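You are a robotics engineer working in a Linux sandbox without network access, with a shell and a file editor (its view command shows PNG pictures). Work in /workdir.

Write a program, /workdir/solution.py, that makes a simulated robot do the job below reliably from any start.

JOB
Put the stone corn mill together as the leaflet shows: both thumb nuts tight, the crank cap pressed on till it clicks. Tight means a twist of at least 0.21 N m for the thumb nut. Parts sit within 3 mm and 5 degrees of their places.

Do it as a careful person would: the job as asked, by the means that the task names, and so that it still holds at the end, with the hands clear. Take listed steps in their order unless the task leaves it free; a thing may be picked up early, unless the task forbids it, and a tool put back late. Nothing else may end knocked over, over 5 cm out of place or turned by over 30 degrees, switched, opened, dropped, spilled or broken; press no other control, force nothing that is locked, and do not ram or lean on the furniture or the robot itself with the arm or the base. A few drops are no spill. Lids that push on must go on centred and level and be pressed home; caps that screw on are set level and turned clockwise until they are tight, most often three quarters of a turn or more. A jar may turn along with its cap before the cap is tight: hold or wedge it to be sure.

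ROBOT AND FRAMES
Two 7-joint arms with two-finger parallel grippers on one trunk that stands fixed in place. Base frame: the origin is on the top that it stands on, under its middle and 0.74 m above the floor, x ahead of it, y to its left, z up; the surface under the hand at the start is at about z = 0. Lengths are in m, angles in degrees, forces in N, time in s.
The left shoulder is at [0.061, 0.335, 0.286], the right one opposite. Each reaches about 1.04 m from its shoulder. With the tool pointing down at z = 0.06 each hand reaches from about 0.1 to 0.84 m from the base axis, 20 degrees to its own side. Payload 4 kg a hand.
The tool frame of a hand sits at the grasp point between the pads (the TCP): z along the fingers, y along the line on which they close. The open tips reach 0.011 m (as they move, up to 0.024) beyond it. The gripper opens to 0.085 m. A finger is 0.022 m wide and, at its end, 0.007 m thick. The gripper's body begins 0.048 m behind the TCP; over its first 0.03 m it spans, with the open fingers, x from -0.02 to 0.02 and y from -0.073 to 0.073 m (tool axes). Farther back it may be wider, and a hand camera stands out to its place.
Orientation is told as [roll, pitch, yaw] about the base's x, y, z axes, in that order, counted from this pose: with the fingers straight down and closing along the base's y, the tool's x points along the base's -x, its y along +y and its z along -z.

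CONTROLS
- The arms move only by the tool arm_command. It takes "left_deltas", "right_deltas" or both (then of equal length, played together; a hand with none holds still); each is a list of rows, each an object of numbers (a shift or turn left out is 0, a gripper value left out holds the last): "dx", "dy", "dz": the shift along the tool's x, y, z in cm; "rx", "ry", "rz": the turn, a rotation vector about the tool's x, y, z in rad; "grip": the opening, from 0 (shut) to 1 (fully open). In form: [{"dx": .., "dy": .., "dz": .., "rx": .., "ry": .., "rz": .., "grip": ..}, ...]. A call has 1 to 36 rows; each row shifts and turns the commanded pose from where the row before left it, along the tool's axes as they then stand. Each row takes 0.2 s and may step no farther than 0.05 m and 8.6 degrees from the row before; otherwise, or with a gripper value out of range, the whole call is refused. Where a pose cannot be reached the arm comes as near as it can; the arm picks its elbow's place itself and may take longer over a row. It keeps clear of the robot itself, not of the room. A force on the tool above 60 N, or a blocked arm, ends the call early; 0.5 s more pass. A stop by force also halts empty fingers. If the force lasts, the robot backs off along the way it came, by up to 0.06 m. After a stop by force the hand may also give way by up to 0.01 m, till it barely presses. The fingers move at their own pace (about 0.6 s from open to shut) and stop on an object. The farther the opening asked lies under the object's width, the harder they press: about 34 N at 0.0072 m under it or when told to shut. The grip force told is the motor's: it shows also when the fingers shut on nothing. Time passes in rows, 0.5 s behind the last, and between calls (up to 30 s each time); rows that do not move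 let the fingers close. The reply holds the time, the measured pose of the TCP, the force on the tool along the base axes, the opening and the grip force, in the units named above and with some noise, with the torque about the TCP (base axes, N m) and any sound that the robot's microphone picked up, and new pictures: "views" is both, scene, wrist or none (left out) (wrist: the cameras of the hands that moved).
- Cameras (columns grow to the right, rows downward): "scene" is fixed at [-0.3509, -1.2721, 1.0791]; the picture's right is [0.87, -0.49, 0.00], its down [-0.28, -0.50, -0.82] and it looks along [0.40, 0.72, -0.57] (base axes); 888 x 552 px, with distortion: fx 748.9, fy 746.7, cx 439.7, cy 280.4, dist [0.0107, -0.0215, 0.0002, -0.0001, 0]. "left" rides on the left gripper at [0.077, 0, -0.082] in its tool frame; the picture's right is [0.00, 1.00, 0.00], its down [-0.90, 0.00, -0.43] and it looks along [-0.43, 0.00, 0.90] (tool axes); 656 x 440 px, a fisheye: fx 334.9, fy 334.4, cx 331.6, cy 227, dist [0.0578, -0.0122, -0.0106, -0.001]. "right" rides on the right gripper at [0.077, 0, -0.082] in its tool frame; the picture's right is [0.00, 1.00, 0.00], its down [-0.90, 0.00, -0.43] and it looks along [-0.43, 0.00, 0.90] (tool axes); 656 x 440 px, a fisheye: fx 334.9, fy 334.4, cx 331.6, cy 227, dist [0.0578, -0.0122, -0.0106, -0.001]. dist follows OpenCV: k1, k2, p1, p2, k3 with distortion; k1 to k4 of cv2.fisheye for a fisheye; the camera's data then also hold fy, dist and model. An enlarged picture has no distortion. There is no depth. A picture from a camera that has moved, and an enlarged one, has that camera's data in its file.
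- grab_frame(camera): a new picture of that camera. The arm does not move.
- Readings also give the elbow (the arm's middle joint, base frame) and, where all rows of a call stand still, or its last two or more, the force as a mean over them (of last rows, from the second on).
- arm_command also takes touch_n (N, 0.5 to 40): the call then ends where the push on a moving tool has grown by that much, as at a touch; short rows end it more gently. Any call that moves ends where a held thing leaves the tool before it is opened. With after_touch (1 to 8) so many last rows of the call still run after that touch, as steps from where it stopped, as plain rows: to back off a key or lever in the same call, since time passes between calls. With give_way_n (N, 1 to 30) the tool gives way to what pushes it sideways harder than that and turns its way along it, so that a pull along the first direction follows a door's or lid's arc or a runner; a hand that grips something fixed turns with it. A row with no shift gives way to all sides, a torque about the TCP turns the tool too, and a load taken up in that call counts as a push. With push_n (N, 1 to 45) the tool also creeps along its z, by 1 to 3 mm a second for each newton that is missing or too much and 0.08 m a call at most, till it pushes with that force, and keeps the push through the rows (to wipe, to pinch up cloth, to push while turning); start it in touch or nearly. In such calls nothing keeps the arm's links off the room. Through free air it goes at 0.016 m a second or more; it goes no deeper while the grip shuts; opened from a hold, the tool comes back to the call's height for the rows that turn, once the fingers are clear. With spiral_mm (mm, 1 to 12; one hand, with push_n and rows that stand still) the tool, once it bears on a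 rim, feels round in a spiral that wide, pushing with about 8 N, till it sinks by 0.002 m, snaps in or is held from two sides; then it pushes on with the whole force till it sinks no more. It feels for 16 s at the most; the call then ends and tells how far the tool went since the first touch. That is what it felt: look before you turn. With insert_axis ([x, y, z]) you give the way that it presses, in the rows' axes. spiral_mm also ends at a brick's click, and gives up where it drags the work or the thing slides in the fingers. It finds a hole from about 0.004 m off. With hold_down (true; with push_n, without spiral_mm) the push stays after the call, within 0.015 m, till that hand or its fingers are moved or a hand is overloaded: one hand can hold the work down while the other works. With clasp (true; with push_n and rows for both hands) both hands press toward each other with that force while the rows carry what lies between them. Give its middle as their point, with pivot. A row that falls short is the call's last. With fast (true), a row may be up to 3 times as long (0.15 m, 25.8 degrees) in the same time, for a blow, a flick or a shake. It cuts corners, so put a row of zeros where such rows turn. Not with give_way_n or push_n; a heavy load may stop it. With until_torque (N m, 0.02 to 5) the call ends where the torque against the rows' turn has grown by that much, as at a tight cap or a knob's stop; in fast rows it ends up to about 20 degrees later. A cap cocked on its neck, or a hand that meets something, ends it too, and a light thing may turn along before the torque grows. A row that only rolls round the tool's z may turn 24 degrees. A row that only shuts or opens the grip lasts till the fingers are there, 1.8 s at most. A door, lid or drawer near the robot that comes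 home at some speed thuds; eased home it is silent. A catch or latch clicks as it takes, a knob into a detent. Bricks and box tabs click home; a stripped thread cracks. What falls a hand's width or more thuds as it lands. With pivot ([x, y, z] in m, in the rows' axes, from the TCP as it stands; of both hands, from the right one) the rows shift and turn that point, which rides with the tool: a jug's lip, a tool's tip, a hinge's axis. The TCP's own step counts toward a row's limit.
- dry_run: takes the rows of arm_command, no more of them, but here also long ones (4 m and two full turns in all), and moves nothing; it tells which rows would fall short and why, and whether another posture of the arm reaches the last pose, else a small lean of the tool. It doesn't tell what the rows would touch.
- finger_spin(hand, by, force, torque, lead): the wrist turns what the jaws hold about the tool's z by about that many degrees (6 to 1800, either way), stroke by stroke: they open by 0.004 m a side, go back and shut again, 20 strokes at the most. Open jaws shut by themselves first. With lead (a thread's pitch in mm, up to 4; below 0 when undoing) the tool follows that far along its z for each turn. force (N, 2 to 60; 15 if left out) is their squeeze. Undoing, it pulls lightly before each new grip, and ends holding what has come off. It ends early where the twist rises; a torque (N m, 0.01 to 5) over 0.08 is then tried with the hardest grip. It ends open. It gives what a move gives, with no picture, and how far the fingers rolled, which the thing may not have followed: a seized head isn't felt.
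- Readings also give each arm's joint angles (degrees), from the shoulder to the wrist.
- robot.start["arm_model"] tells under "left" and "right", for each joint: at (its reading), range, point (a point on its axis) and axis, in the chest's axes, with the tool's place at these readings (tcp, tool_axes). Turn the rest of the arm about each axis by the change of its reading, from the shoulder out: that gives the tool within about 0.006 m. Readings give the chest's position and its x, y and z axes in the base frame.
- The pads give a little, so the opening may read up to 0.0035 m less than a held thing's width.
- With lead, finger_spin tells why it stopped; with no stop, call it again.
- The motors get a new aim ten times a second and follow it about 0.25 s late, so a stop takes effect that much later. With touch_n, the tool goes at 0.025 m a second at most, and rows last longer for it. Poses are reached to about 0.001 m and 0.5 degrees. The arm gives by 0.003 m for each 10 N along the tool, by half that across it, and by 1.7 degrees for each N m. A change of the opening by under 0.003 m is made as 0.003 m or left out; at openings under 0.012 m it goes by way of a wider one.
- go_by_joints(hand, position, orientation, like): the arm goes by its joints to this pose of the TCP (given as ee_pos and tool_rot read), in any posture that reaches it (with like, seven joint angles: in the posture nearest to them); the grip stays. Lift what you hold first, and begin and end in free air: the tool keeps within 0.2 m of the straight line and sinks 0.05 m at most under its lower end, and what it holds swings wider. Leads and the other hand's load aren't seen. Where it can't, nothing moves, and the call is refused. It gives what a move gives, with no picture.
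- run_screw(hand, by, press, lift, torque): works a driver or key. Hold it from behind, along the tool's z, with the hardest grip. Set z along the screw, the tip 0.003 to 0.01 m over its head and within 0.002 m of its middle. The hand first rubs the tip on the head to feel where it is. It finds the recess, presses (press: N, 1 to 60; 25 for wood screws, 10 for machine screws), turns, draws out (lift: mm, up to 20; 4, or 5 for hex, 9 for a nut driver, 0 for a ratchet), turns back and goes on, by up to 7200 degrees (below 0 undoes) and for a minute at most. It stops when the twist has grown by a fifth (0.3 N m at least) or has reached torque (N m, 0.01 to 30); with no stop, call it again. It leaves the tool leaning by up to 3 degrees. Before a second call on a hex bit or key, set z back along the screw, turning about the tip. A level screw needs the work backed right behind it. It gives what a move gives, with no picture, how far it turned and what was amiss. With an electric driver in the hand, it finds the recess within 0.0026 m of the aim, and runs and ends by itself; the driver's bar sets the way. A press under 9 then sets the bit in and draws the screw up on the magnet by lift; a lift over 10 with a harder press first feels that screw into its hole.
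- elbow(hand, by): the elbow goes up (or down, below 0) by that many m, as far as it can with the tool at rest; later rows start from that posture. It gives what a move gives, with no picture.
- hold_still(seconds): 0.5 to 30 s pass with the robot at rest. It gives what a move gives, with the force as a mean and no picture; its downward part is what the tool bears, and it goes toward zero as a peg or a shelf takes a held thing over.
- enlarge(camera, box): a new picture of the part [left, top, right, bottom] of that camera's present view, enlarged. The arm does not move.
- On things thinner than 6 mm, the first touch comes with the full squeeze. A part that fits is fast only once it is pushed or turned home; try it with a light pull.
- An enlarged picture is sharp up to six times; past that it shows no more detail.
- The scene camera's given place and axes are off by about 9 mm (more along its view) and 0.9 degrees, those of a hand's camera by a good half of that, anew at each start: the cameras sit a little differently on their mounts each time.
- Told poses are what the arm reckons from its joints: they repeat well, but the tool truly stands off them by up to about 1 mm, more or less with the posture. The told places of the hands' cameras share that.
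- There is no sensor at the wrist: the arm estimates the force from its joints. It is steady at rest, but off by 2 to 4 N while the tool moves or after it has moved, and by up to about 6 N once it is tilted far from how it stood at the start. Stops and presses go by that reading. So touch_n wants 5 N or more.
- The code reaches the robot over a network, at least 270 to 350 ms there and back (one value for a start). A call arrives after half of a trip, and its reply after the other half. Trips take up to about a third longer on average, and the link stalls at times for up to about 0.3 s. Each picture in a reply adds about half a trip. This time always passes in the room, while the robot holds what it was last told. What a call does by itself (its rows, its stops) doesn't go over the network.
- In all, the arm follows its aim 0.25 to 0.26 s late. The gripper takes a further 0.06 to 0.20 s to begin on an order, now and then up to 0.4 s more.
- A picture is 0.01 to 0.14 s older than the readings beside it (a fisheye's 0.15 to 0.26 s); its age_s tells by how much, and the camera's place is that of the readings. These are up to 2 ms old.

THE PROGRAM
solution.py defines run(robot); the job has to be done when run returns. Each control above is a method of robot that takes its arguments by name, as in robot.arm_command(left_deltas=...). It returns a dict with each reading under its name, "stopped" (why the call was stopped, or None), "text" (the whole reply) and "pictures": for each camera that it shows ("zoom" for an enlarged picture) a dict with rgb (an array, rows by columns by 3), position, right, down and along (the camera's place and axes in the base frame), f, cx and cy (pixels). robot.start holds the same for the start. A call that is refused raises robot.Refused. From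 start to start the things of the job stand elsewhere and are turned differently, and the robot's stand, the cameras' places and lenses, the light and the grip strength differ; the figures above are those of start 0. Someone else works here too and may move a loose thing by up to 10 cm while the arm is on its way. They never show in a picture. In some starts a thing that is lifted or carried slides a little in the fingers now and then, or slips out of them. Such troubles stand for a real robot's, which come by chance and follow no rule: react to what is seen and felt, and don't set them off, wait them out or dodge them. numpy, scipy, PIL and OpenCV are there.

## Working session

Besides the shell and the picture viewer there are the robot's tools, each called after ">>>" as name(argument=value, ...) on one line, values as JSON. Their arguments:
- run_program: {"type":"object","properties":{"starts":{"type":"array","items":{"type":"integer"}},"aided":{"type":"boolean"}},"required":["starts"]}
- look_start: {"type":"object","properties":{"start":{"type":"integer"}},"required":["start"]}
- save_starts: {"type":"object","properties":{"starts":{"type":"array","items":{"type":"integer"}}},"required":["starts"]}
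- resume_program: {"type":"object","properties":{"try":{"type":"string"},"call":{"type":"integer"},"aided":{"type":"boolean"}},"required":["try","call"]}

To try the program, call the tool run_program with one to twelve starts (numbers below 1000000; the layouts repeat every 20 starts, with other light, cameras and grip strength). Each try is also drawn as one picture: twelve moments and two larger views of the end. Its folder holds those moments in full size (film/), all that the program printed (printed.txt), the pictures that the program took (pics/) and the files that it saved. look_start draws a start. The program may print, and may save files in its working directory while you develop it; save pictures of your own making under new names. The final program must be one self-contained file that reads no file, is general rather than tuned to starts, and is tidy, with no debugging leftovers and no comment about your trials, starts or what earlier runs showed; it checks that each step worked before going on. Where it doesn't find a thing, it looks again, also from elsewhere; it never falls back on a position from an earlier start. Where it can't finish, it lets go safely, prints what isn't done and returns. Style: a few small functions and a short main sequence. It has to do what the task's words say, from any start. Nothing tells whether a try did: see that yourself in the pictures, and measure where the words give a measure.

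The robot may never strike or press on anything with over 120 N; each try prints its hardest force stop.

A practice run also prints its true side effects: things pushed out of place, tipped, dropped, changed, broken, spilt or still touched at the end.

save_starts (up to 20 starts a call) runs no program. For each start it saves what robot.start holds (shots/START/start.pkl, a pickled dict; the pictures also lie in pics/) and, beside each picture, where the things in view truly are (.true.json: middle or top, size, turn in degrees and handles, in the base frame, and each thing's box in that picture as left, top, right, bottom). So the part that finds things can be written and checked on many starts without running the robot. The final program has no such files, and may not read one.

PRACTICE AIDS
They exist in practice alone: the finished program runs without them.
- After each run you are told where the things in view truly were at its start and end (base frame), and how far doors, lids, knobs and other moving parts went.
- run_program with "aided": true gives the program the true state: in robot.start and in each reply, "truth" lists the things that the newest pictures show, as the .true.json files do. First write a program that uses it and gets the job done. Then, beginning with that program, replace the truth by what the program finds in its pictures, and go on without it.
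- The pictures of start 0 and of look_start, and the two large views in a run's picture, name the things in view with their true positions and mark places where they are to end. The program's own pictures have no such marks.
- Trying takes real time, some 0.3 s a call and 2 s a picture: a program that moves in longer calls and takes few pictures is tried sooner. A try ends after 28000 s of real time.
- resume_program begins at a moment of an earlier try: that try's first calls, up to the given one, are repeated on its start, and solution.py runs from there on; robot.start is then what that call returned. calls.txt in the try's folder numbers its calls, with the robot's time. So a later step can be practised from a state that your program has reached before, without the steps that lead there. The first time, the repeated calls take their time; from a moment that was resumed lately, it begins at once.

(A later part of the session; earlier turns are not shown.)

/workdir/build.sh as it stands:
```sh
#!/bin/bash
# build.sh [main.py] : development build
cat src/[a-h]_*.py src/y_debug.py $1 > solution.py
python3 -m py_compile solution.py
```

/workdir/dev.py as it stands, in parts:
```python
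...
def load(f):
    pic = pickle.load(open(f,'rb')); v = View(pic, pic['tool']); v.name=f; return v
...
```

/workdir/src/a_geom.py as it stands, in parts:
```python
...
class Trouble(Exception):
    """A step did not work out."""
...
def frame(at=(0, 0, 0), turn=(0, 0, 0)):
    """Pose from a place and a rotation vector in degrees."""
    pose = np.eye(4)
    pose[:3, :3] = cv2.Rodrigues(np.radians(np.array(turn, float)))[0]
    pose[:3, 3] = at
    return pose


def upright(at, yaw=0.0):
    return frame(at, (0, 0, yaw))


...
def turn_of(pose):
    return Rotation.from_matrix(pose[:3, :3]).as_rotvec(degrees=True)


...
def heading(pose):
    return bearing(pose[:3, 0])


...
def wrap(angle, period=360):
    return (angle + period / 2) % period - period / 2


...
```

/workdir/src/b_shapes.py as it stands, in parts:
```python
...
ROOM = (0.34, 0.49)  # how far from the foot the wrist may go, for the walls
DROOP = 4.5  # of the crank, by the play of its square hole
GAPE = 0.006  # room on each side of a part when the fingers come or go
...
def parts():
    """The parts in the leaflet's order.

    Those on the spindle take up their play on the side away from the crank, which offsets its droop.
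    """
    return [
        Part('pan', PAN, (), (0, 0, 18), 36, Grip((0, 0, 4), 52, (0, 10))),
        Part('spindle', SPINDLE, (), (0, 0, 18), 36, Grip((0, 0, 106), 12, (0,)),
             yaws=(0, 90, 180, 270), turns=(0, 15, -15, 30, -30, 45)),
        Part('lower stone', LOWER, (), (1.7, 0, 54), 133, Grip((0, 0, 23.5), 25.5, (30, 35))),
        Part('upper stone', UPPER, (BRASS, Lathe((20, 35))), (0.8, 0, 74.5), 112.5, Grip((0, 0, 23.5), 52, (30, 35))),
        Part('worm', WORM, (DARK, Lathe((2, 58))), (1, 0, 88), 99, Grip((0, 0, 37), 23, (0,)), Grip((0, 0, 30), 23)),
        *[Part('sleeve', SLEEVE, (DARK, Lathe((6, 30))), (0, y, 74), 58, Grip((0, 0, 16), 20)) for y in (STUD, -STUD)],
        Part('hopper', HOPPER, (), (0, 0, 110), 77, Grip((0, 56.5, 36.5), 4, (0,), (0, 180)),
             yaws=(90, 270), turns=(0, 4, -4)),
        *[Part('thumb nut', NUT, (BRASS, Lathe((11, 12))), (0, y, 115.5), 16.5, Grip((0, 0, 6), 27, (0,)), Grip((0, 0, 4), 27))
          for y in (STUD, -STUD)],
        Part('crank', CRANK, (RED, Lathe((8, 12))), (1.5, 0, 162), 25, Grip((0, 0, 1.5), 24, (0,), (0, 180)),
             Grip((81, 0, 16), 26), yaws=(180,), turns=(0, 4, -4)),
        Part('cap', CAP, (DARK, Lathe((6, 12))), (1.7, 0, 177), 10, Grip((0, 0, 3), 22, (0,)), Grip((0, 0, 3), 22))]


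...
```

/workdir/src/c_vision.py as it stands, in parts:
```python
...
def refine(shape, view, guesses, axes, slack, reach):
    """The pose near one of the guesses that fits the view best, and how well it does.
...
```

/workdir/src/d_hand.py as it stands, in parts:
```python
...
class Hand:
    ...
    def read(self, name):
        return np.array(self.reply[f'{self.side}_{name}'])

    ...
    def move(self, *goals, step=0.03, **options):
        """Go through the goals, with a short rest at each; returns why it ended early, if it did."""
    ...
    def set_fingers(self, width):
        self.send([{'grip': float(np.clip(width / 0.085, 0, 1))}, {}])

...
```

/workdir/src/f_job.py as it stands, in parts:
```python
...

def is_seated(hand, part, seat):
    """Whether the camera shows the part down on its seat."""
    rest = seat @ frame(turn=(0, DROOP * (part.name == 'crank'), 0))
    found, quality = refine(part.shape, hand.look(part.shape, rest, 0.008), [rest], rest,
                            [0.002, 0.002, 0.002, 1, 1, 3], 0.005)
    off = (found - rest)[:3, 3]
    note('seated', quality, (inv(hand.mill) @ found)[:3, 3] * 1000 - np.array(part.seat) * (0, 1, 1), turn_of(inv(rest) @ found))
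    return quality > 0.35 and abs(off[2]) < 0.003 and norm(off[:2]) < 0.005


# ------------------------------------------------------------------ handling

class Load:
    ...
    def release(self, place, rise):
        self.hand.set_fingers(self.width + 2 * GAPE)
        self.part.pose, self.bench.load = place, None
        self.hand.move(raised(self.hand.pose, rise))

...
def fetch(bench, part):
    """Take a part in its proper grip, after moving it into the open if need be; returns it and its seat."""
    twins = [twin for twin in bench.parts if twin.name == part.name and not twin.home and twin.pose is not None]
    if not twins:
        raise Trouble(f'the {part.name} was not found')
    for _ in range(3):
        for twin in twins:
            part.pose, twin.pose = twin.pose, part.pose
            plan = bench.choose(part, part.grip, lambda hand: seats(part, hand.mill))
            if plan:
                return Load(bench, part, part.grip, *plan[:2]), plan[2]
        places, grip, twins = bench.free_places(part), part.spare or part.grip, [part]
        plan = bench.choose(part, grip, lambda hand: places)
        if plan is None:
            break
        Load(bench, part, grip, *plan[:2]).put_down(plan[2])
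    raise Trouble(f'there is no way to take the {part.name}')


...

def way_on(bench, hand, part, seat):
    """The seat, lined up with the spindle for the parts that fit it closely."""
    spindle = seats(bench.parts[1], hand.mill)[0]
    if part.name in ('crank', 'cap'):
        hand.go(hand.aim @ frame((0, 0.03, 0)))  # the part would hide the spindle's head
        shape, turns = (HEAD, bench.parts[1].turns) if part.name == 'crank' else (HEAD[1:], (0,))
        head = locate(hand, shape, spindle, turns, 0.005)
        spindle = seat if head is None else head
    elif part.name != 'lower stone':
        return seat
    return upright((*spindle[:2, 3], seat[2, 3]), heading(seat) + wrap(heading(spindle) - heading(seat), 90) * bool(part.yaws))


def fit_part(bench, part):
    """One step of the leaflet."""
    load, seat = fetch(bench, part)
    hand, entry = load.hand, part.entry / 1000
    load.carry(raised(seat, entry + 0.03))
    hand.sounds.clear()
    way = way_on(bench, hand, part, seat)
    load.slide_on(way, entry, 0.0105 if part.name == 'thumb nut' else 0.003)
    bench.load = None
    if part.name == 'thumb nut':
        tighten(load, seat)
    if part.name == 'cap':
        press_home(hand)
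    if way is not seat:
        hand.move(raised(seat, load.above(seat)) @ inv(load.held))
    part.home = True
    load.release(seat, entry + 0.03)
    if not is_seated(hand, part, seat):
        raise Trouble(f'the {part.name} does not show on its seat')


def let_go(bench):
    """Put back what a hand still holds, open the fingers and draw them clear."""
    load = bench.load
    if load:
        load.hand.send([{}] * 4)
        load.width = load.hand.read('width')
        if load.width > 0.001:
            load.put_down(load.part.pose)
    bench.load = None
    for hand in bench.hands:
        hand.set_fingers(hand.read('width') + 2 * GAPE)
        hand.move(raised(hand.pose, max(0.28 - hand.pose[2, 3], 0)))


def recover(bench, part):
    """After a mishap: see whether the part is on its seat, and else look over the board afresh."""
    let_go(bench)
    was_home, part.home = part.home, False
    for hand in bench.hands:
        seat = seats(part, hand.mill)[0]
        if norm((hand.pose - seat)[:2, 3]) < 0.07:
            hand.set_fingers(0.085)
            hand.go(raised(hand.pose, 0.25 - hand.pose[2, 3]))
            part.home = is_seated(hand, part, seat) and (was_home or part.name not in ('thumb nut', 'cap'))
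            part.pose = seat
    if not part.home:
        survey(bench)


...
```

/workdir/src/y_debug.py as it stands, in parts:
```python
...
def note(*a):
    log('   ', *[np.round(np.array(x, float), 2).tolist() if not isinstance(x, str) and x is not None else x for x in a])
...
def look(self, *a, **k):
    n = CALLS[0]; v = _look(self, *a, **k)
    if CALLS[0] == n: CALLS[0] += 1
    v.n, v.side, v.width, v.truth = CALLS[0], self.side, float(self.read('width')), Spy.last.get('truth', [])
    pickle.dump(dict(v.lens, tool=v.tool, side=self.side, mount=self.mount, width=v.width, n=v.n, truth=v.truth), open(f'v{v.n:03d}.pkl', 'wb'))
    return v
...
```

```bash
cd /workdir; for s in 41 65 77 79 34 35 36 38; do echo "== $s"; grep -h "END mill crank\|END crank cap\|END mill spindle\|END upper\|END lower\|END feed" runs/019_start$s/log.txt | awk '{$1=""; printf "%s |", $0} END {print ""}' | sed 's/millstone//g; s/mill //g'; grep -h "stroke\|=====" runs/019_start$s/log.txt | sed -n '/thumb nut/,/crank/p' | awk '{ if ($1=="stroke") printf "%.1f:%.2f ", $2, $3; else printf "\n%s ", $2} END {print ""}' | tail -n +2 | cut -c1-600; done
```

```text
== 41
 spindle [0.322, -0.09, 0.115] yaw -91.0 tilt 0 | lower  [0.323, -0.09, 0.083] yaw -45.0 tilt 0 | upper  [0.322, -0.089, 0.104] yaw 45.0 tilt 0 | feed worm [0.323, -0.089, 0.129] yaw 87.0 tilt 0 | crank [0.28, -0.089, 0.193] yaw 179.0 tilt 4 | crank cap [0.322, -0.09, 0.197] yaw 176.0 tilt 0 |
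thumb 7.7:0.03 7.1:0.13 6.5:0.13 5.8:0.16 5.2:0.00 4.6:-0.06 4.0:-0.02 3.3:0.05 2.7:-0.03 2.1:0.11 1.5:0.19 0.8:0.06 0.4:0.50 0.3:0.50 
thumb 7.6:0.02 7.0:0.10 6.3:0.04 5.7:0.10 5.1:0.02 4.5:0.02 3.9:0.03 3.2:0.00 2.6:-0.08 2.0:-0.04 1.4:-0.01 0.7:0.05 0.5:0.50 0.5:0.50 
crank 
== 65
 spindle [0.372, -0.04, 0.115] yaw -89.0 tilt 0 | lower  [0.373, -0.04, 0.083] yaw 38.0 tilt 0 | upper  [0.372, -0.041, 0.104] yaw -75.0 tilt 0 | feed worm [0.373, -0.039, 0.129] yaw 129.0 tilt 0 | crank [0.33, -0.041, 0.193] yaw -179.0 tilt 4 | crank cap [0.372, -0.039, 0.197] yaw -85.0 tilt 0 |
thumb 7.9:0.05 7.3:0.05 6.7:-0.07 6.0:0.01 5.4:0.00 4.8:0.00 4.2:0.03 3.5:0.02 2.9:0.02 2.3:-0.01 1.7:0.04 1.1:-0.05 0.4:0.29 0.3:0.23 0.1:0.08 -0.0:-0.03 -0.2:0.23 -0.3:0.15 -0.5:0.12 -0.7:0.06 -0.8:0.03 -1.0:0.24 -1.1:0.22 -1.3:0.06 -1.4:-0.08 -1.6:0.16 -1.8:0.13 -1.9:0.07 -2.1:-0.03 -2.2:0.26 -2.4:0.15 -2.5:0.05 -2.7:-0.10 -2.9:0.24 -3.0:0.17 -3.2:0.01 -3.3:-0.06 -3.5:0.26 -3.6:0.20 -3.8:0.06 -4.0:-0.06 -4.1:0.27 
thumb 7.6:-0.03 7.0:-0.03 6.3:-0.03 5.7:-0.10 5.1:0.11 4.5:0.16 3.8:0.05 3.2:0.02 2.6:0.01 2.0:0.02 1.3:-0.08 0.7:0.02 0.1:0.00 -0.5:-0.06 -0.7:0.26 -0.8:0.07 -1.0:-0.03 -1.2:0.18 -1.3:0.21 -1.5:0.10 -1.6:0.00 -1.8:0.18 -1.9:0.19 -2.1:0.14 -2.2:-0.01 -2.4:0.08 -2.6:0.20 -2.7:0.09 -2.9:0.01 -3.0:0.18 -3.2:0.22 -3.4:0.16 -3.5:0.07 -3.7:0.04 -3.8:0.16 -4.0:0.13 -4.1:0.10 -4.3:-0.07 -4.4:0.36 
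crank 
== 77
 spindle [0.373, -0.14, 0.115] yaw -90.0 tilt 0 | lower  [0.373, -0.14, 0.083] yaw 21.0 tilt 0 | upper  [0.372, -0.139, 0.104] yaw 156.0 tilt 0 | feed worm [0.373, -0.14, 0.129] yaw 4.0 tilt 0 | crank [0.33, -0.139, 0.193] yaw 180.0 tilt 4 | crank cap [0.373, -0.14, 0.197] yaw -14.0 tilt 0 |
thumb 7.4:0.07 6.8:0.01 6.1:0.00 5.5:0.02 4.9:0.00 4.2:0.05 3.6:0.08 3.0:0.02 2.4:0.04 1.7:-0.04 1.1:-0.04 0.5:-0.01 0.0:0.50 -0.0:0.50 
thumb 7.5:-0.01 6.8:0.24 6.2:0.01 5.6:-0.03 5.0:-0.02 4.3:0.31 3.7:0.03 3.1:-0.16 2.5:0.00 1.9:0.00 1.2:-0.03 0.6:0.00 0.4:0.50 0.3:0.50 
crank 
== 79
 spindle [0.372, 0.11, 0.115] yaw -89.0 tilt 0 | lower  [0.373, 0.11, 0.083] yaw 156.0 tilt 0 | upper  [0.373, 0.11, 0.104] yaw -60.0 tilt 0 | feed worm [0.373, 0.11, 0.129] yaw 51.0 tilt 0 | crank [0.33, 0.11, 0.193] yaw -179.0 tilt 4 | crank cap [0.373, 0.111, 0.197] yaw -63.0 tilt 0 |
thumb 7.9:-0.02 7.3:0.01 6.6:0.03 6.0:-0.01 5.4:0.05 4.8:-0.03 4.1:0.02 3.5:0.00 2.9:-0.09 2.3:0.01 1.6:0.15 1.0:-0.03 0.5:0.50 0.5:0.50 
thumb 7.7:0.01 7.1:0.08 6.5:-0.02 5.8:0.03 5.2:-0.02 4.6:-0.03 4.0:0.00 3.3:-0.14 2.7:0.01 2.1:0.00 1.5:0.10 0.8:-0.03 0.4:0.50 0.4:0.50 
crank 
== 34
 spindle [0.371, -0.04, 0.115] yaw -90.0 tilt 1 | lower  [0.372, -0.04, 0.083] yaw 157.0 tilt 0 | upper  [0.372, -0.041, 0.104] yaw -75.0 tilt 0 | feed worm [0.372, -0.04, 0.129] yaw -58.0 tilt 0 | crank [0.328, -0.04, 0.193] yaw 180.0 tilt 5 | crank cap [0.37, -0.04, 0.197] yaw -162.0 tilt 1 |
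thumb 7.6:-0.02 7.0:0.02 6.3:0.00 5.7:-0.02 5.1:-0.11 4.5:0.02 3.9:0.03 3.2:-0.01 2.6:-0.11 2.0:0.02 1.4:-0.07 0.7:-0.02 0.4:0.50 0.2:0.50 
thumb 7.2:0.04 6.6:0.00 6.0:0.02 5.4:0.01 4.7:-0.01 4.1:0.00 3.5:0.00 2.9:0.11 2.2:0.05 1.6:0.05 1.0:-0.12 0.4:0.08 0.0:0.50 -0.1:0.50 
crank 
== 35
 spindle [0.322, 0.01, 0.115] yaw -89.0 tilt 0 | lower  [0.323, 0.01, 0.083] yaw -55.0 tilt 0 | upper  [0.323, 0.01, 0.104] yaw 154.0 tilt 0 | feed worm [0.323, 0.01, 0.129] yaw -52.0 tilt 0 | crank [0.28, 0.009, 0.193] yaw -179.0 tilt 4 | crank cap [0.322, 0.01, 0.197] yaw 159.0 tilt 0 |
thumb 7.7:0.01 7.0:0.01 6.4:0.01 5.8:0.04 5.2:0.11 4.5:-0.04 3.9:-0.01 3.3:-0.04 2.7:0.01 2.0:-0.01 1.4:0.05 0.8:-0.01 0.3:0.50 0.2:0.26 0.0:0.11 -0.1:-0.03 -0.2:0.50 
thumb 7.5:0.05 6.9:-0.04 6.3:0.01 5.7:0.01 5.0:0.08 4.4:0.03 3.8:0.07 3.2:0.03 2.5:0.01 1.9:0.09 1.3:0.11 0.7:-0.03 0.0:0.23 -0.0:0.50 
crank 
== 36
 spindle [0.322, 0.01, 0.115] yaw -85.0 tilt 0 | lower  [0.323, 0.01, 0.083] yaw -141.0 tilt 0 | upper  [0.323, 0.01, 0.104] yaw -128.0 tilt 0 | feed worm [0.323, 0.01, 0.129] yaw 113.0 tilt 0 | crank [0.28, 0.006, 0.193] yaw -175.0 tilt 4 | crank cap [0.323, 0.01, 0.197] yaw 165.0 tilt 0 |
thumb 7.7:0.03 7.1:0.13 6.5:0.03 5.8:-0.03 5.2:0.06 4.6:0.15 4.0:-0.02 3.3:0.00 2.7:0.03 2.1:0.04 1.4:-0.02 0.8:0.04 0.2:0.32 0.0:0.20 -0.1:0.07 -0.2:0.50 
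thumb 7.7:-0.04 7.0:0.04 6.4:-0.02 5.8:-0.02 5.2:0.13 4.5:-0.04 3.9:0.03 3.3:0.06 2.6:-0.01 2.0:-0.10 1.4:0.03 0.8:-0.18 0.4:0.50 0.3:0.15 0.1:0.01 0.1:0.50 
crank 
== 38
 spindle [0.323, 0.01, 0.115] yaw -91.0 tilt 0 | lower  [0.323, 0.01, 0.083] yaw -54.0 tilt 0 | upper  [0.323, 0.008, 0.104] yaw 75.0 tilt 0 | feed worm [0.323, 0.01, 0.129] yaw -113.0 tilt 0 | crank [0.28, 0.011, 0.193] yaw 179.0 tilt 4 | crank cap [0.323, 0.01, 0.197] yaw 93.0 tilt 0 |
thumb 7.9:0.01 7.3:0.02 6.7:0.04 6.0:0.02 5.4:0.05 4.8:0.00 4.2:0.00 3.5:0.02 2.9:-0.02 2.3:0.03 1.7:0.00 1.0:-0.01 0.4:0.22 0.2:0.10 0.1:-0.06 -0.1:0.41 
thumb 7.4:-0.06 6.8:0.07 6.2:-0.04 5.5:0.20 4.9:0.08 4.3:-0.04 3.7:0.05 3.0:0.00 2.4:0.01 1.8:0.00 1.2:-0.01 0.5:-0.05 0.2:0.50 0.0:0.10 -0.1:-0.24 -0.3:0.13 -0.4:0.32 
crank 
```

```bash
cd /workdir && cat lg.sh; for s in 36 34; do echo == $s; sed -n '/===== crank/,$p' runs/019_start$s/log.txt | grep -v END | cut -c1-175 | sed 's/ey[-0-9.]* q\[[^]]*\]//' | tail -n 48; done
```

```text
#!/bin/bash
# lg.sh rundir-prefix [from-pattern] : compact log
sed -e 's/stopped in row \([0-9]*\) ([a-z]* hand): the force on the tool changed.*/TOUCH/' -e 's/stopped in row \([0-9]*\) ([a-z]* hand): the torque grew.*/TORQUE/' -e 's/stopped in row \([0-9]*\) ([a-z]* hand): TOUCH.*/TOUCH/' -e 's/ q\[[^]]*\]//' -e 's/, /,/g' runs/$1/log.txt | awk -v p="${2:-.}" '$0~p{f=1} f' | cut -c1-${W:-170}
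== 36
== state 348 after call 348
#349 t958 r  p[399.8, -475.6, 339.3] d[-0.2, -0.5, -0.7] F[0, 2, -1] w39.2   
#350 t959 l {'grip': 36.0} p[400.0, 324.5, 340.4] d[0.0, -0.3, 0.2] F[1, -2, -2] w36.0   
#351 t966 l  p[278.0, -235.7, 108.9] d[0.0, 0.3, -1.1] F[0, 0, -2] w36.0   
    (o352) [true-seen [-0.6, 1.0, 0.0] tilt 0 yaw 113 seen 112]    locate 0.69 [-0.82, -1.91] -2.61
#353 t968 l  p[276.8, -237.3, 108.4] d[-0.4, 0.6, -0.5] F[2, -2, -1] w36.0   
#354 t972 l {'touch_n': 10} p[277.2, -237.3, 37.1] d[0.0, 0.6, -0.4] F[3, 1, -2] w36.0   
#355 t973 l {'grip': 0.0} p[277.2, -237.5, 37.4] d[0.0, 0.2, 0.1] F[3, 0, -1] w22.8   
#356 t975 l  p[276.7, -237.5, 57.3] d[-0.5, 0.1, -0.1] F[1, 1, -4] w22.8   
#357 t980 l  p[323.6, 9.4, 255.0] d[0.2, -0.4, 0.6] F[1, -3, -2] w22.8   
    (o358) [true-seen [-1.2, -0.3, 0.5] tilt 0 yaw -180 seen -180]    in hand 0.55 [0.43, -0.07, -0.43] [-0.03, 0.71, -0.17]
#359 t982 l  p[323.4, -20.4, 255.1] d[-0.0, -0.1, 0.6] F[2, -1, -4] w22.8   
    (o360) [true-seen [-1.1, 0.5, 0.5] tilt 1 yaw -85 seen 2]    locate 0.68 [1.9, -0.35] 1.7
#361 t985 l  p[323.9, 8.9, 228.4] d[0.3, -0.5, 0.4] F[0, 0, -5] w22.8   
#362 t988 l {'touch_n': 7} p[323.8, 8.6, 199.6] d[0.1, -0.6, 6.9] F[1, 0, -3] w22.8  stopped in row 12 (left hand): TOUCH's line, as far a
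    above 0.63
#363 t990 l  p[323.2, 10.2, 199.6] d[0.0, 0.5, 0.0] F[1, -1, -2] w22.8   
#364 t991 l {'grip': 36.0} p[322.7, 10.3, 199.5] d[-0.5, 0.4, -0.1] F[0, -1, -2] w36.4   
#365 t992 l  p[322.1, 10.8, 255.2] d[-0.6, 0.5, 0.7] F[1, 0, -4] w36.4   
    (o366) [true-seen [-0.5, -3.9, 0.1] tilt 4 yaw -175 seen -180]    seated 0.49 [0.9, 0.14, 0.24] [-0.07, 0.05, 0.24]
    ===== cap
== state 366 after call 366
#367 t995 l {'grip': 34.0} p[322.1, 10.8, 254.9] d[-0.4, 0.3, 0.2] F[1, 0, -4] w33.2   
#368 t1000 l  p[188.0, -77.5, 103.4] d[0.0, 0.5, -0.7] F[2, -1, -1] w33.2   
    (o369) [true-seen [-0.1, 0.2, 0.0] tilt 0 yaw 136 seen 0]    locate 0.59 [-2.88, -1.23] 0.01
#370 t1001 l  p[185.1, -79.5, 102.7] d[-0.0, -0.3, -0.7] F[-1, 0, -3] w33.2   
#371 t1005 l {'touch_n': 10} p[185.2, -79.1, 38.9] d[0.1, 0.1, -0.2] F[2, 0, -2] w33.2   
#372 t1007 l {'grip': 0.0} p[185.2, -79.1, 39.0] d[0.1, 0.1, -0.0] F[0, 0, -2] w21.6   
#373 t1008 l  p[184.7, -79.2, 59.1] d[-0.5, -0.0, 0.1] F[2, -2, -2] w21.6   
#374 t1013 l  p[322.8, 10.1, 256.0] d[-1.1, 0.1, -0.0] F[-2, 0, -4] w21.6   
    (o375) [true-seen [-0.4, -0.8, 0.5] tilt 0 yaw 166 seen 30]    in hand 0.46 [-0.86, -0.3, 0.46] [0.02, 0.28, -0.01]
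#376 t1015 l  p[301.7, -10.9, 255.6] d[-0.6, 0.2, -0.5] F[0, -2, -2] w21.6   
    (o377)    locate 0.64 [0.96, -0.26] 1.6
#378 t1017 l  p[323.7, 9.3, 230.5] d[0.1, 0.5, 0.0] F[1, 0, -3] w21.6   
#379 t1019 l {'touch_n': 7} p[324.1, 8.6, 217.1] d[0.4, -0.4, 6.7] F[2, -1, -2] w21.6  stopped in row 7 (left hand): TOUCH's line, as far a
    above 0.64
#380 t1022 l {'push_n': 16} p[324.4, 7.5, 216.0] d[0.3, -1.1, -1.1] F[0, -1, 16] w21.6   {'heard': 'snap'}
    TEXT ['heard: snap']
#381 t1023 l  p[324.6, 8.0, 215.9] d[0.2, -1.1, -0.1] F[2, -2, 14] w21.6   
#382 t1024 l {'grip': 34.0} p[324.3, 8.3, 215.8] d[-0.2, -0.4, -0.2] F[1, -1, -2] w34.4   
#383 t1026 l  p[323.5, 9.8, 246.6] d[-0.8, 1.5, -9.2] F[2, 1, -4] w34.4   
    (o384) [true-seen [0.4, 0.7, 0.4] tilt 0 yaw 165 seen 30]    seated 0.53 [0.37, -0.48, -0.39] [-0.0, -0.04, 0.0]
#385 t1028 l {'grip': 46.4} p[323.8, 10.0, 246.4] d[0.3, 0.2, -0.2] F[2, 1, -4] w46.4   
#386 t1030 l  p[324.2, 9.8, 280.5] d[0.4, -0.2, 0.5] F[0, -1, -3] w46.4   
#387 t1031 r {'grip': 51.2} p[399.9, -475.3, 339.3] d[-0.0, -0.0, -0.5] F[0, 2, -1] w51.2   
#388 t1032 r  p[399.9, -475.3, 339.3] d[0.0, 0.0, 0.0] F[0, 2, -1] w51.2   
#389 t1036 l  p[400.8, 324.4, 340.0] d[0.8, -0.5, 0.0] F[1, 0, -3] w46.4   
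PRINT the mill is assembled
== 34
== state 333 after call 333
#334 t924 r {'grip': 36.0} p[371.2, -136.6, 204.0] d[-0.1, 0.2, -0.3] F[1, 0, 0] w36.0   
#335 t927 r  p[331.2, -253.7, 110.1] d[-0.8, 0.3, 0.1] F[0, -1, 0] w36.0   
    (o336) [true-seen [1.3, -0.3, 0.0] tilt 0 yaw -90 seen -90]    locate 0.74 [-1.32, -1.67] -0.01
#337 t929 r  p[330.9, -256.6, 110.1] d[0.2, -0.9, 0.0] F[1, 1, 0] w36.0   
#338 t933 r {'touch_n': 10} p[330.0, -255.7, 37.2] d[-0.7, -0.0, -0.3] F[0, 0, 1] w36.0   
#339 t935 r {'grip': 0.0} p[330.2, -255.7, 37.3] d[-0.3, -0.0, -0.1] F[1, 0, 1] w22.8   
#340 t937 r  p[330.6, -256.1, 58.0] d[0.2, -0.4, 0.6] F[1, -1, 0] w22.8   
#341 t942 r  p[374.0, -41.1, 254.1] d[1.2, -0.4, -0.2] F[0, 1, -1] w22.8   
    (o342) [true-seen [0.2, 0.1, 0.9] tilt 0 yaw -180 seen -180]    in hand 0.59 [0.04, -0.11, -0.23] [-0.0, 1.13, -0.15]
#343 t945 r  p[373.7, -70.9, 254.0] d[0.5, -0.1, -0.3] F[1, 1, 0] w22.8   
    (o344) [true-seen [0.3, 0.6, 0.5] tilt 0 yaw -92 seen -4]    locate 0.73 [0.35, 0.2] -3.47
#345 t948 r  p[372.5, -40.1, 228.1] d[0.5, 0.5, 0.0] F[1, 0, 0] w22.8   
#346 t951 r {'touch_n': 7} p[372.9, -40.6, 199.3] d[0.8, -0.1, 6.3] F[1, 1, 2] w22.8  stopped in row 13 (right hand): TOUCH's line, as fa
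    above 0.24
#347 t952 r  p[373.1, -40.7, 199.2] d[-0.0, 0.1, -0.1] F[1, 0, 1] w22.8   
#348 t954 r {'grip': 36.0} p[373.0, -40.6, 199.2] d[-0.1, 0.2, -0.1] F[2, 0, 1] w36.0   
#349 t956 r  p[373.3, -40.7, 254.2] d[0.3, -0.1, 0.0] F[1, 1, 1] w36.0   
    (o350) [true-seen [-0.1, 0.2, -0.0] tilt 5 yaw 180 seen 180]    seated 0.67 [-0.52, 0.33, 0.53] [-0.03, 0.29, -0.24]
    ===== cap
== state 350 after call 350
#351 t962 r  p[399.9, -499.9, 339.4] d[-0.1, -0.1, -0.6] F[1, 1, 1] w36.0   
#352 t963 l {'grip': 34.0} p[401.4, 299.1, 340.3] d[0.0, -0.1, -0.1] F[1, -1, 1] w35.1   
#353 t970 l  p[287.9, -232.2, 103.9] d[-0.1, -0.2, -0.2] F[0, 0, 2] w35.1   
    (o354) [true-seen [0.8, 0.3, 0.0] tilt 0 yaw 167 seen 0]    locate 0.52 [-1.8, -1.25] 0.0
#355 t972 l  p[286.5, -233.3, 104.3] d[0.3, -0.0, 0.4] F[0, 1, 1] w35.1   
#356 t976 l {'touch_n': 10} p[286.4, -232.9, 39.3] d[0.2, 0.4, 0.2] F[0, 1, 1] w35.1   
#357 t977 l {'grip': 0.0} p[286.5, -233.0, 39.6] d[0.2, 0.1, 0.4] F[0, 1, 1] w21.6   
#358 t979 l  p[286.7, -233.2, 59.7] d[0.4, -0.1, 0.4] F[-1, 0, 0] w21.6   
#359 t984 l  p[372.3, -40.2, 256.6] d[0.0, -0.8, -0.0] F[-2, 0, 0] w21.6   
    (o360) [true-seen [-0.1, -0.4, -0.6] tilt 0 yaw -163 seen 30]    in hand 0.42 [-0.63, -0.28, 0.44] [-0.04, 0.47, -0.02]
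#361 t986 l  p[350.9, -62.2, 257.2] d[-0.3, -1.2, 0.6] F[1, 0, 1] w21.6   
    (o362)    locate 0.65 [-1.38, -0.27] -0.16
#363 t988 l  p[369.7, -40.5, 231.0] d[0.1, -0.0, -0.0] F[0, 0, 1] w21.6   
#364 t990 l {'touch_n': 7} p[370.6, -41.1, 217.4] d[1.0, -0.6, 6.3] F[0, 0, -2] w21.6  stopped in row 7 (left hand): TOUCH's line, as far
    above 0.37
#365 t993 l {'push_n': 16} p[371.2, -42.0, 217.2] d[0.6, -0.9, -0.2] F[-1, 2, 16] w21.6   
    TEXT []
#366 t994 l  p[372.8, -41.7, 217.1] d[0.2, -1.5, -0.1] F[-2, 1, 15] w21.6   
#367 t996 l {'grip': 34.0} p[372.7, -41.7, 217.1] d[-0.1, 0.0, 0.0] F[-2, 0, 1] w34.4   
#368 t998 l  p[371.9, -39.7, 248.0] d[-0.8, 2.0, -9.1] F[0, -1, 0] w34.4   
    (o369) [true-seen [0.2, 0.5, -0.1] tilt 1 yaw -162 seen 30]    seated 0.55 [-0.89, -0.9, 0.12] [0.07, -0.19, 0.0]
#370 t1000 l {'grip': 46.4} p[371.9, -39.7, 247.5] d[0.0, 0.0, -0.5] F[-1, 0, 0] w46.3   
#371 t1002 l  p[372.0, -39.6, 279.8] d[0.1, 0.1, -0.2] F[-1, 0, 0] w46.3   
#372 t1003 r {'grip': 48.0} p[399.9, -499.9, 340.5] d[-0.1, -0.1, 0.7] F[1, 1, 0] w48.0   
#373 t1004 r  p[399.9, -499.9, 340.5] d[0.0, 0.0, 0.0] F[1, 1, 1] w48.0   
#374 t1009 l  p[400.7, 300.1, 340.7] d[0.7, -0.1, 0.7] F[1, 0, 0] w46.3   
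PRINT the mill is assembled
```

```bash
cd /workdir && grep -h "heard'" runs/019_start*/log.txt | sed 's/ey[-0-9.]* q\[[^]]*\]//; s/stopped in.*{/STOP {/' | cut -c1-170; for s in 41 65 77 79 34 35 36 38; do echo == $s;  sed -n '/===== lower/,/===== upper/p' runs/019_start$s/log.txt | tail -n 7 | head -n 6 | grep -v above | cut -c1-150 | sed 's/ey[-0-9.]* q\[.*//' | sed -n '1,3p;5p'; done
```

```text
#364 t990 l {'touch_n': 7} p[370.6, -41.1, 217.4] d[1.0, -0.6, 6.3] F[0, 0, -2] w21.6  STOP {'heard': 'snap'}
#379 t1046 l {'push_n': 16} p[323.6, 7.7, 216.7] d[0.8, -0.6, -1.7] F[-2, 2, 15] w21.6   {'heard': 'snap'}
#380 t1022 l {'push_n': 16} p[324.4, 7.5, 216.0] d[0.3, -1.1, -1.1] F[0, -1, 16] w21.6   {'heard': 'snap'}
#379 t1040 l {'push_n': 16} p[324.8, 7.6, 215.2] d[0.3, -0.5, -1.3] F[-2, 2, 17] w22.0   {'heard': 'snap'}
#365 t994 r {'push_n': 16} p[323.8, -88.4, 215.4] d[0.7, 0.8, -1.5] F[-2, -6, 16] w21.8   {'heard': 'snap'}
#92 t236 l  p[304.9, 215.6, 279.4] d[-73.0, 248.1, 1.0] F[2, 1, 0] w0.0  STOP {'heard': 'thud'}
#604 t1494 r {'touch_n': 7} p[373.3, -38.9, 215.9] d[-0.1, 0.8, 4.2] F[0, -1, -2] w22.1  STOP {'heard': 'snap'}
#381 t1024 r {'push_n': 10, 'spiral_mm': 4} p[374.7, -138.9, 216.3] d[-0.2, 0.1, -7.7] F[-4, -1, 1] w22.1  STOP {'the right tool went since the first touch': [0.0, 0.0002
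#369 t1015 r {'touch_n': 7} p[373.4, 112.3, 215.8] d[-0.5, 0.3, 5.6] F[0, -1, 0] w21.6  STOP {'heard': 'snap'}
== 41
#97 t258 l {'touch_n': 7} p[327.6, -84.2, 115.5] d[0.4, 0.2, 6.4] F[0, -1, -1] w25.9 
#98 t260 l  p[328.9, -84.6, 115.6] d[0.2, -0.2, 0.1] F[-3, -1, -1] w25.9 
#99 t261 l {'grip': 37.5} p[329.0, -84.6, 115.6] d[0.2, -0.1, 0.1] F[-1, -1, 2] w37.7 
    (o101) [true-seen [-0.5, -0.2, 0.2] tilt 0 yaw -45 seen 45]    seated 0.78 [2.23, -0.59, -0.17] [0.02, -0.03, 0.0]
== 65
#126 t337 l {'touch_n': 7} p[375.4, -32.5, 114.7] d[-1.4, -0.7, 6.4] F[0, 2, -5] w24.1 
#127 t338 l  p[378.1, -31.9, 114.8] d[-0.1, 0.2, 0.1] F[0, 2, -6] w24.1 
#128 t340 l {'grip': 37.5} p[379.1, -32.0, 114.9] d[0.9, 0.0, 0.1] F[1, 1, -2] w38.1 
    (o130) [true-seen [0.4, -0.1, -0.2] tilt 0 yaw 39 seen 15]    seated 0.81 [1.62, -0.07, 0.18] [-0.0, 0.02, -0.0]
== 77
#97 t261 l {'touch_n': 7} p[377.2, -132.8, 114.7] d[1.1, -0.6, 6.0] F[-2, 0, -1] w25.7 
#98 t263 l  p[377.4, -132.7, 114.9] d[-0.3, -0.3, 0.1] F[-3, 0, -1] w25.7 
#99 t264 l {'grip': 37.5} p[377.4, -132.7, 114.9] d[-0.2, -0.2, 0.1] F[-2, 0, 2] w37.2 
    (o101) [true-seen [1.3, -0.1, 0.5] tilt 0 yaw 21 seen 15]    seated 0.8 [0.84, -0.1, -0.48] [0.08, 0.06, 0.0]
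== 79
#121 t329 l {'touch_n': 7} p[374.8, 117.8, 115.6] d[0.4, 0.0, 6.0] F[-1, 1, -1] w25.7 
#122 t330 l  p[375.7, 117.9, 115.5] d[-0.3, 0.1, -0.1] F[-2, -1, -2] w25.7 
#123 t332 l {'grip': 37.5} p[376.5, 117.8, 115.8] d[0.6, -0.1, 0.2] F[-2, 0, 1] w37.2 
    (o125) [true-seen [0.3, -0.1, 0.2] tilt 0 yaw 156 seen 105]    seated 0.81 [1.5, 0.23, -0.21] [0.0, -0.08, 0.0]
== 34
#94 t254 l {'touch_n': 7} p[375.2, -32.2, 115.5] d[0.0, -0.2, 6.3] F[1, 1, -2] w25.6 
#95 t256 l  p[376.7, -32.4, 115.5] d[0.0, -0.2, 0.0] F[0, 0, -3] w25.6 
#96 t257 l {'grip': 37.5} p[376.7, -32.4, 115.6] d[0.0, -0.1, 0.1] F[1, -1, 1] w37.2 
    (o098) [true-seen [2.1, 0.0, -0.1] tilt 0 yaw 157 seen 30]    seated 0.8 [0.08, -0.49, 0.09] [0.22, 0.35, 0.0]
== 35
#95 t256 l {'touch_n': 7} p[324.4, 17.8, 116.1] d[-0.9, 1.1, 6.4] F[1, 1, -2] w23.9 
#96 t257 l  p[326.1, 17.0, 116.0] d[-0.6, 0.2, -0.1] F[-1, 1, -3] w23.9 
#97 t259 l {'grip': 37.5} p[326.5, 16.7, 116.1] d[-0.0, -0.1, 0.0] F[-1, 2, 1] w38.0 
    (o099) [true-seen [-0.1, 0.3, 0.3] tilt 0 yaw -55 seen 30]    seated 0.8 [1.8, -0.0, -0.27] [0.04, 0.08, 0.0]
== 36
#94 t248 l {'touch_n': 7} p[324.8, 17.5, 116.4] d[-2.0, 0.3, 6.0] F[2, 1, -7] w24.0 
#95 t250 l  p[327.9, 17.2, 116.3] d[-0.6, -0.1, -0.1] F[-1, 1, -7] w24.0 
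#96 t251 l {'grip': 37.5} p[328.2, 17.1, 116.3] d[-0.1, -0.1, -0.1] F[0, 1, -3] w37.6 
    (o098) [true-seen [0.0, -0.1, 0.3] tilt 0 yaw -141 seen 60]    seated 0.78 [1.78, 0.27, -0.26] [-0.07, -0.07, 0.0]
== 38
#95 t253 l {'touch_n': 7} p[328.4, 17.3, 116.0] d[1.2, -0.7, 5.9] F[-2, 0, -2] w24.1 
#96 t254 l  p[328.5, 17.5, 116.0] d[-0.4, -0.3, 0.0] F[-3, -1, -2] w24.1 
#97 t255 l {'grip': 37.5} p[329.0, 18.4, 115.9] d[0.2, 0.7, -0.1] F[-2, 0, 2] w38.0 
    (o099) [true-seen [-0.3, -0.0, 0.3] tilt 0 yaw -54 seen 30]    seated 0.8 [1.64, 0.11, -0.31] [-0.04, -0.08, 0.0]
```

```bash
cd /workdir && W=150 ./lg.sh 019_start79 "===== pan" | head -22; W=150 ./lg.sh 019_start65 | grep -B8 -A6 "left the\|slipped" | head -30
```

```text
    ===== pan
== state 53 after call 53
#54 t152 r  p[400.1,-425.1,340.1] d[0.1,-0.0,0.1] F[0,1,0] w85.2 ey-0.46  
#55 t153 l {'grip': 64.0} p[400.0,375.4,340.6] d[0.0,0.4,0.4] F[-1,-3,1] w64.3 ey0.23  
#56 t157 l  p[437.6,468.7,100.4] d[-0.4,0.7,-0.2] F[0,-3,0] w64.3 ey0.26  
    (o057) [true-seen [-0.4,-0.1,-0.0] tilt 0 yaw -90 seen -0]    locate 0.69 [-1.65,-0.95] -0.09
#58 t159 l  p[437.0,467.3,100.3] d[0.6,0.2,-0.1] F[0,-3,0] w64.3 ey0.26  
#59 t162 l {'touch_n': 10} p[435.4,467.1,59.3] d[-1.0,0.0,22.7] F[-2,0,4] w64.3 ey0.27 TOUCH
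PRINT something is in the way of the fingers at the pan
NOW masa pan [0.385,0.401,0.027] yaw -91.0 tilt 0
    ===== recover pan
== state 60 after call 60
#61 t164 l {'grip': 76.3} p[435.8,467.0,59.2] d[0.4,-0.1,-0.1] F[-2,-1,1] w76.3 ey0.27  
#62 t167 l  p[435.2,466.1,279.9] d[-0.6,-0.9,-0.1] F[1,-1,1] w76.3 ey0.24  
#63 t168 r {'grip': 85.0} p[400.2,-425.0,340.2] d[0.2,0.1,0.2] F[0,1,0] w85.2 ey-0.46  
#64 t169 r  p[400.2,-425.0,340.2] d[0.0,0.0,0.0] F[0,1,0] w85.2 ey-0.46  
#65 t172 l  p[399.4,374.3,339.4] d[-0.6,-0.6,-0.6] F[0,0,0] w76.3 ey0.23  
#66 t173 r {'grip': 85.0} p[400.2,-425.0,340.2] d[0.0,0.0,0.0] F[0,1,0] w85.2 ey-0.46  
#67 t178 r  p[362.0,69.6,290.4] d[-0.2,-0.3,-1.6] F[0,-2,0] w85.2 ey-0.32  
#69 t182 r  p[362.8,-79.7,292.4] d[0.6,0.4,0.4] F[0,0,1] w85.2 ey-0.41  
#71 t186 r  p[362.6,-230.4,292.0] d[0.3,-0.3,-0.0] F[1,0,1] w85.2 ey-0.45  
#73 t190 r  p[399.8,-425.1,340.2] d[-0.2,-0.0,0.2] F[0,-1,1] w85.2 ey-0.46  
== state 84 after call 84
#85 t218 l {'grip': 37.5} p[372.4,-40.7,226.4] d[0.1,-0.0,-0.2] F[0,-1,-1] w37.2 ey0.26  
#86 t224 l  p[276.6,315.2,104.6] d[0.6,-0.8,-1.3] F[2,3,-2] w37.2 ey0.43  
    (o087) [true-seen [0.3,0.4,-0.0] tilt 0 yaw 14 seen -0]    locate 0.95 [-1.26,-1.37] -0.03
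#88 t226 l  p[274.5,315.5,104.5] d[-0.3,0.8,-0.1] F[1,0,-2] w37.2 ey0.43  
#89 t229 l {'touch_n': 10} p[274.1,314.9,61.2] d[-0.7,0.2,-0.2] F[0,1,0] w37.2 ey0.44  
#90 t231 l {'grip': 0.0} p[274.5,314.8,61.4] d[-0.0,0.1,0.1] F[1,1,0] w25.2 ey0.44  
#91 t232 l  p[274.6,315.6,81.4] d[0.1,0.8,0.1] F[3,-1,-8] w24.1 ey0.44  
#92 t236 l  p[304.9,215.6,279.4] d[-73.0,248.1,1.0] F[2,1,0] w0.0 ey0.38 stopped in row 12 (left hand): the held thing left the tool; the commanded po
PRINT the part slipped out of the fingers
NOW lower millstone [0.29,0.247,0.029] yaw 25.0 tilt 0
NOW upper millstone [0.277,0.14,0.03] yaw -90.0 tilt 0
    ===== recover lower stone
== state 93 after call 93
#94 t238 l  p[304.9,215.7,279.3] d[0.0,0.1,-0.1] F[3,2,-1] w0.0 ey0.38  
#95 t239 l {'grip': 12.0} p[304.9,215.7,279.3] d[0.0,0.1,-0.1] F[3,2,-1] w12.0 ey0.38  
```

```bash
cd /workdir && python3 - <<'EOF'
p='src/f_job.py'; s=open(p).read()
a=s.index('def is_seated('); b=s.index('# ------------------------------------------------------------------ handling')
s=s[:a]+'''def seated(hand, part, seat):
    """The part's pose if the camera shows it down on its seat, or None."""
    droop = frame(turn=(0, PLAY * (part.name == 'crank'), 0))
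    guesses = [seat @ upright((0, 0, 0), turn) @ droop for turn in part.turns]
    found, quality = refine(part.shape, hand.look(part.shape, guesses[0], 0.008), guesses, seat,
                            [0.002, 0.002, 0.002, 1, 1, 3], 0.005)
    off = (found - seat)[:3, 3]
    note('seated', quality, (inv(hand.mill) @ found)[:3, 3] * 1000 - np.array(part.seat) * (0, 1, 1), turn_of(inv(guesses[0]) @ found))
    return found if quality > 0.35 and abs(off[2]) < 0.003 and norm(off[:2]) < 0.005 else None


'''+s[b:]
s=s.replace('''    load.release(seat, entry + 0.03)
    if not is_seated(hand, part, seat):
        raise Trouble(f'the {part.name} does not show on its seat')
''','''    for _ in range(3):
        load.release(seat, entry + 0.03)
        pose = seated(hand, part, seat)
        if pose is None:
            raise Trouble(f'the {part.name} does not show on its seat')
        off = wrap(heading(pose) - heading(seat))
        if part.name != 'crank' or abs(off) < 2:
            return
        turn_crank(load, seat, -off)
''')
s=s.replace('''def way_on(''','''def turn_crank(load, seat, degrees):
    """Grip the crank again and turn the spindle by that much, allowing for the play between them."""
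    load.hand.move(seat @ inv(load.held), touch_n=10)
    load.hand.set_fingers(0)
    turns = degrees + np.sign(degrees) * PLAY, degrees
    load.hand.move(*[seat @ upright((0, 0, 0), turn) @ inv(load.held) for turn in turns])


def way_on(''')
s=s.replace('''            part.home = is_seated(hand, part, seat) and (was_home or part.name not in ('thumb nut', 'cap'))
''','''            part.home = seated(hand, part, seat) is not None and (was_home or part.name not in ('thumb nut', 'cap'))
''')
s=s.replace('''        turn_crank(load, seat, -off)
''','''        turn_crank(load, seat, -off)
    load.release(seat, entry + 0.03)
''')
open(p,'w').write(s)
p='src/b_shapes.py'; s=open(p).read()
s=s.replace("DROOP = 4.5  # of the crank, by the play of its square hole","PLAY = 4.5  # how far the crank can droop or turn on the spindle's square")
s=s.replace("(1.7, 0, 54), 133","(2.3, 0, 54), 133")
open(p,'w').write(s)
EOF
grep -n "DROOP\|is_seated" src/*.py; grep -h -A1 "PRINT the part slipped\|PRINT the .* is not in the fingers" runs/01[0-9]*/log.txt | grep -v "^--" | cut -c1-120 | grep NOW; ./build.sh; df -h . | tail -1; du -sh runs
```

```text
NOW lower millstone [0.225, 0.229, 0.029] yaw -84.0 tilt 0
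NOW thumb nut [0.215, -0.253, 0.021] yaw -87.0 tilt 0
NOW masa pan [0.388, 0.376, 0.027] yaw -85.0 tilt 0
NOW lower millstone [0.323, 0.01, 0.083] yaw -21.0 tilt 0
NOW thumb nut [0.292, -0.355, 0.021] yaw -92.0 tilt 0
NOW lower millstone [0.29, 0.247, 0.029] yaw 25.0 tilt 0
/dev/vda        252G  5.8G   76G   8% /
4.2G	runs
```

```bash
cd /workdir && python3 - <<'EOF'
p='src/f_job.py'; s=open(p).read()
a=s.index('def turn_crank('); b=s.index('def way_on(')
s=s[:a]+'''def point_crank(load, seat):
    """Turn the crank, and the spindle with it, until it points as the leaflet shows."""
    hand, hold = load.hand, inv(load.held)
    for _ in range(3):
        pose = seated(hand, load.part, seat)
        off = 0 if pose is None else wrap(heading(seat) - heading(pose))
        if abs(off) < 2:
            return
        hand.move(seat @ hold, touch_n=10)
        hand.set_fingers(0)
        hand.move(*[seat @ upright((0, 0, 0), turn) @ hold for turn in (off + np.sign(off) * PLAY, off)])
        load.release(seat, 0.055)


'''+s[b:]
a=s.index('    for _ in range(3):\n        load.release(seat, entry + 0.03)'); b=s.index('def let_go(')
s=s[:a]+'''    load.release(seat, entry + 0.03)
    if part.name == 'crank':
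        point_crank(load, seat)
    if seated(hand, part, seat) is None:
        raise Trouble(f'the {part.name} does not show on its seat')


'''+s[b:]
open(p,'w').write(s)
EOF
./build.sh
```

```text
(no output)
```

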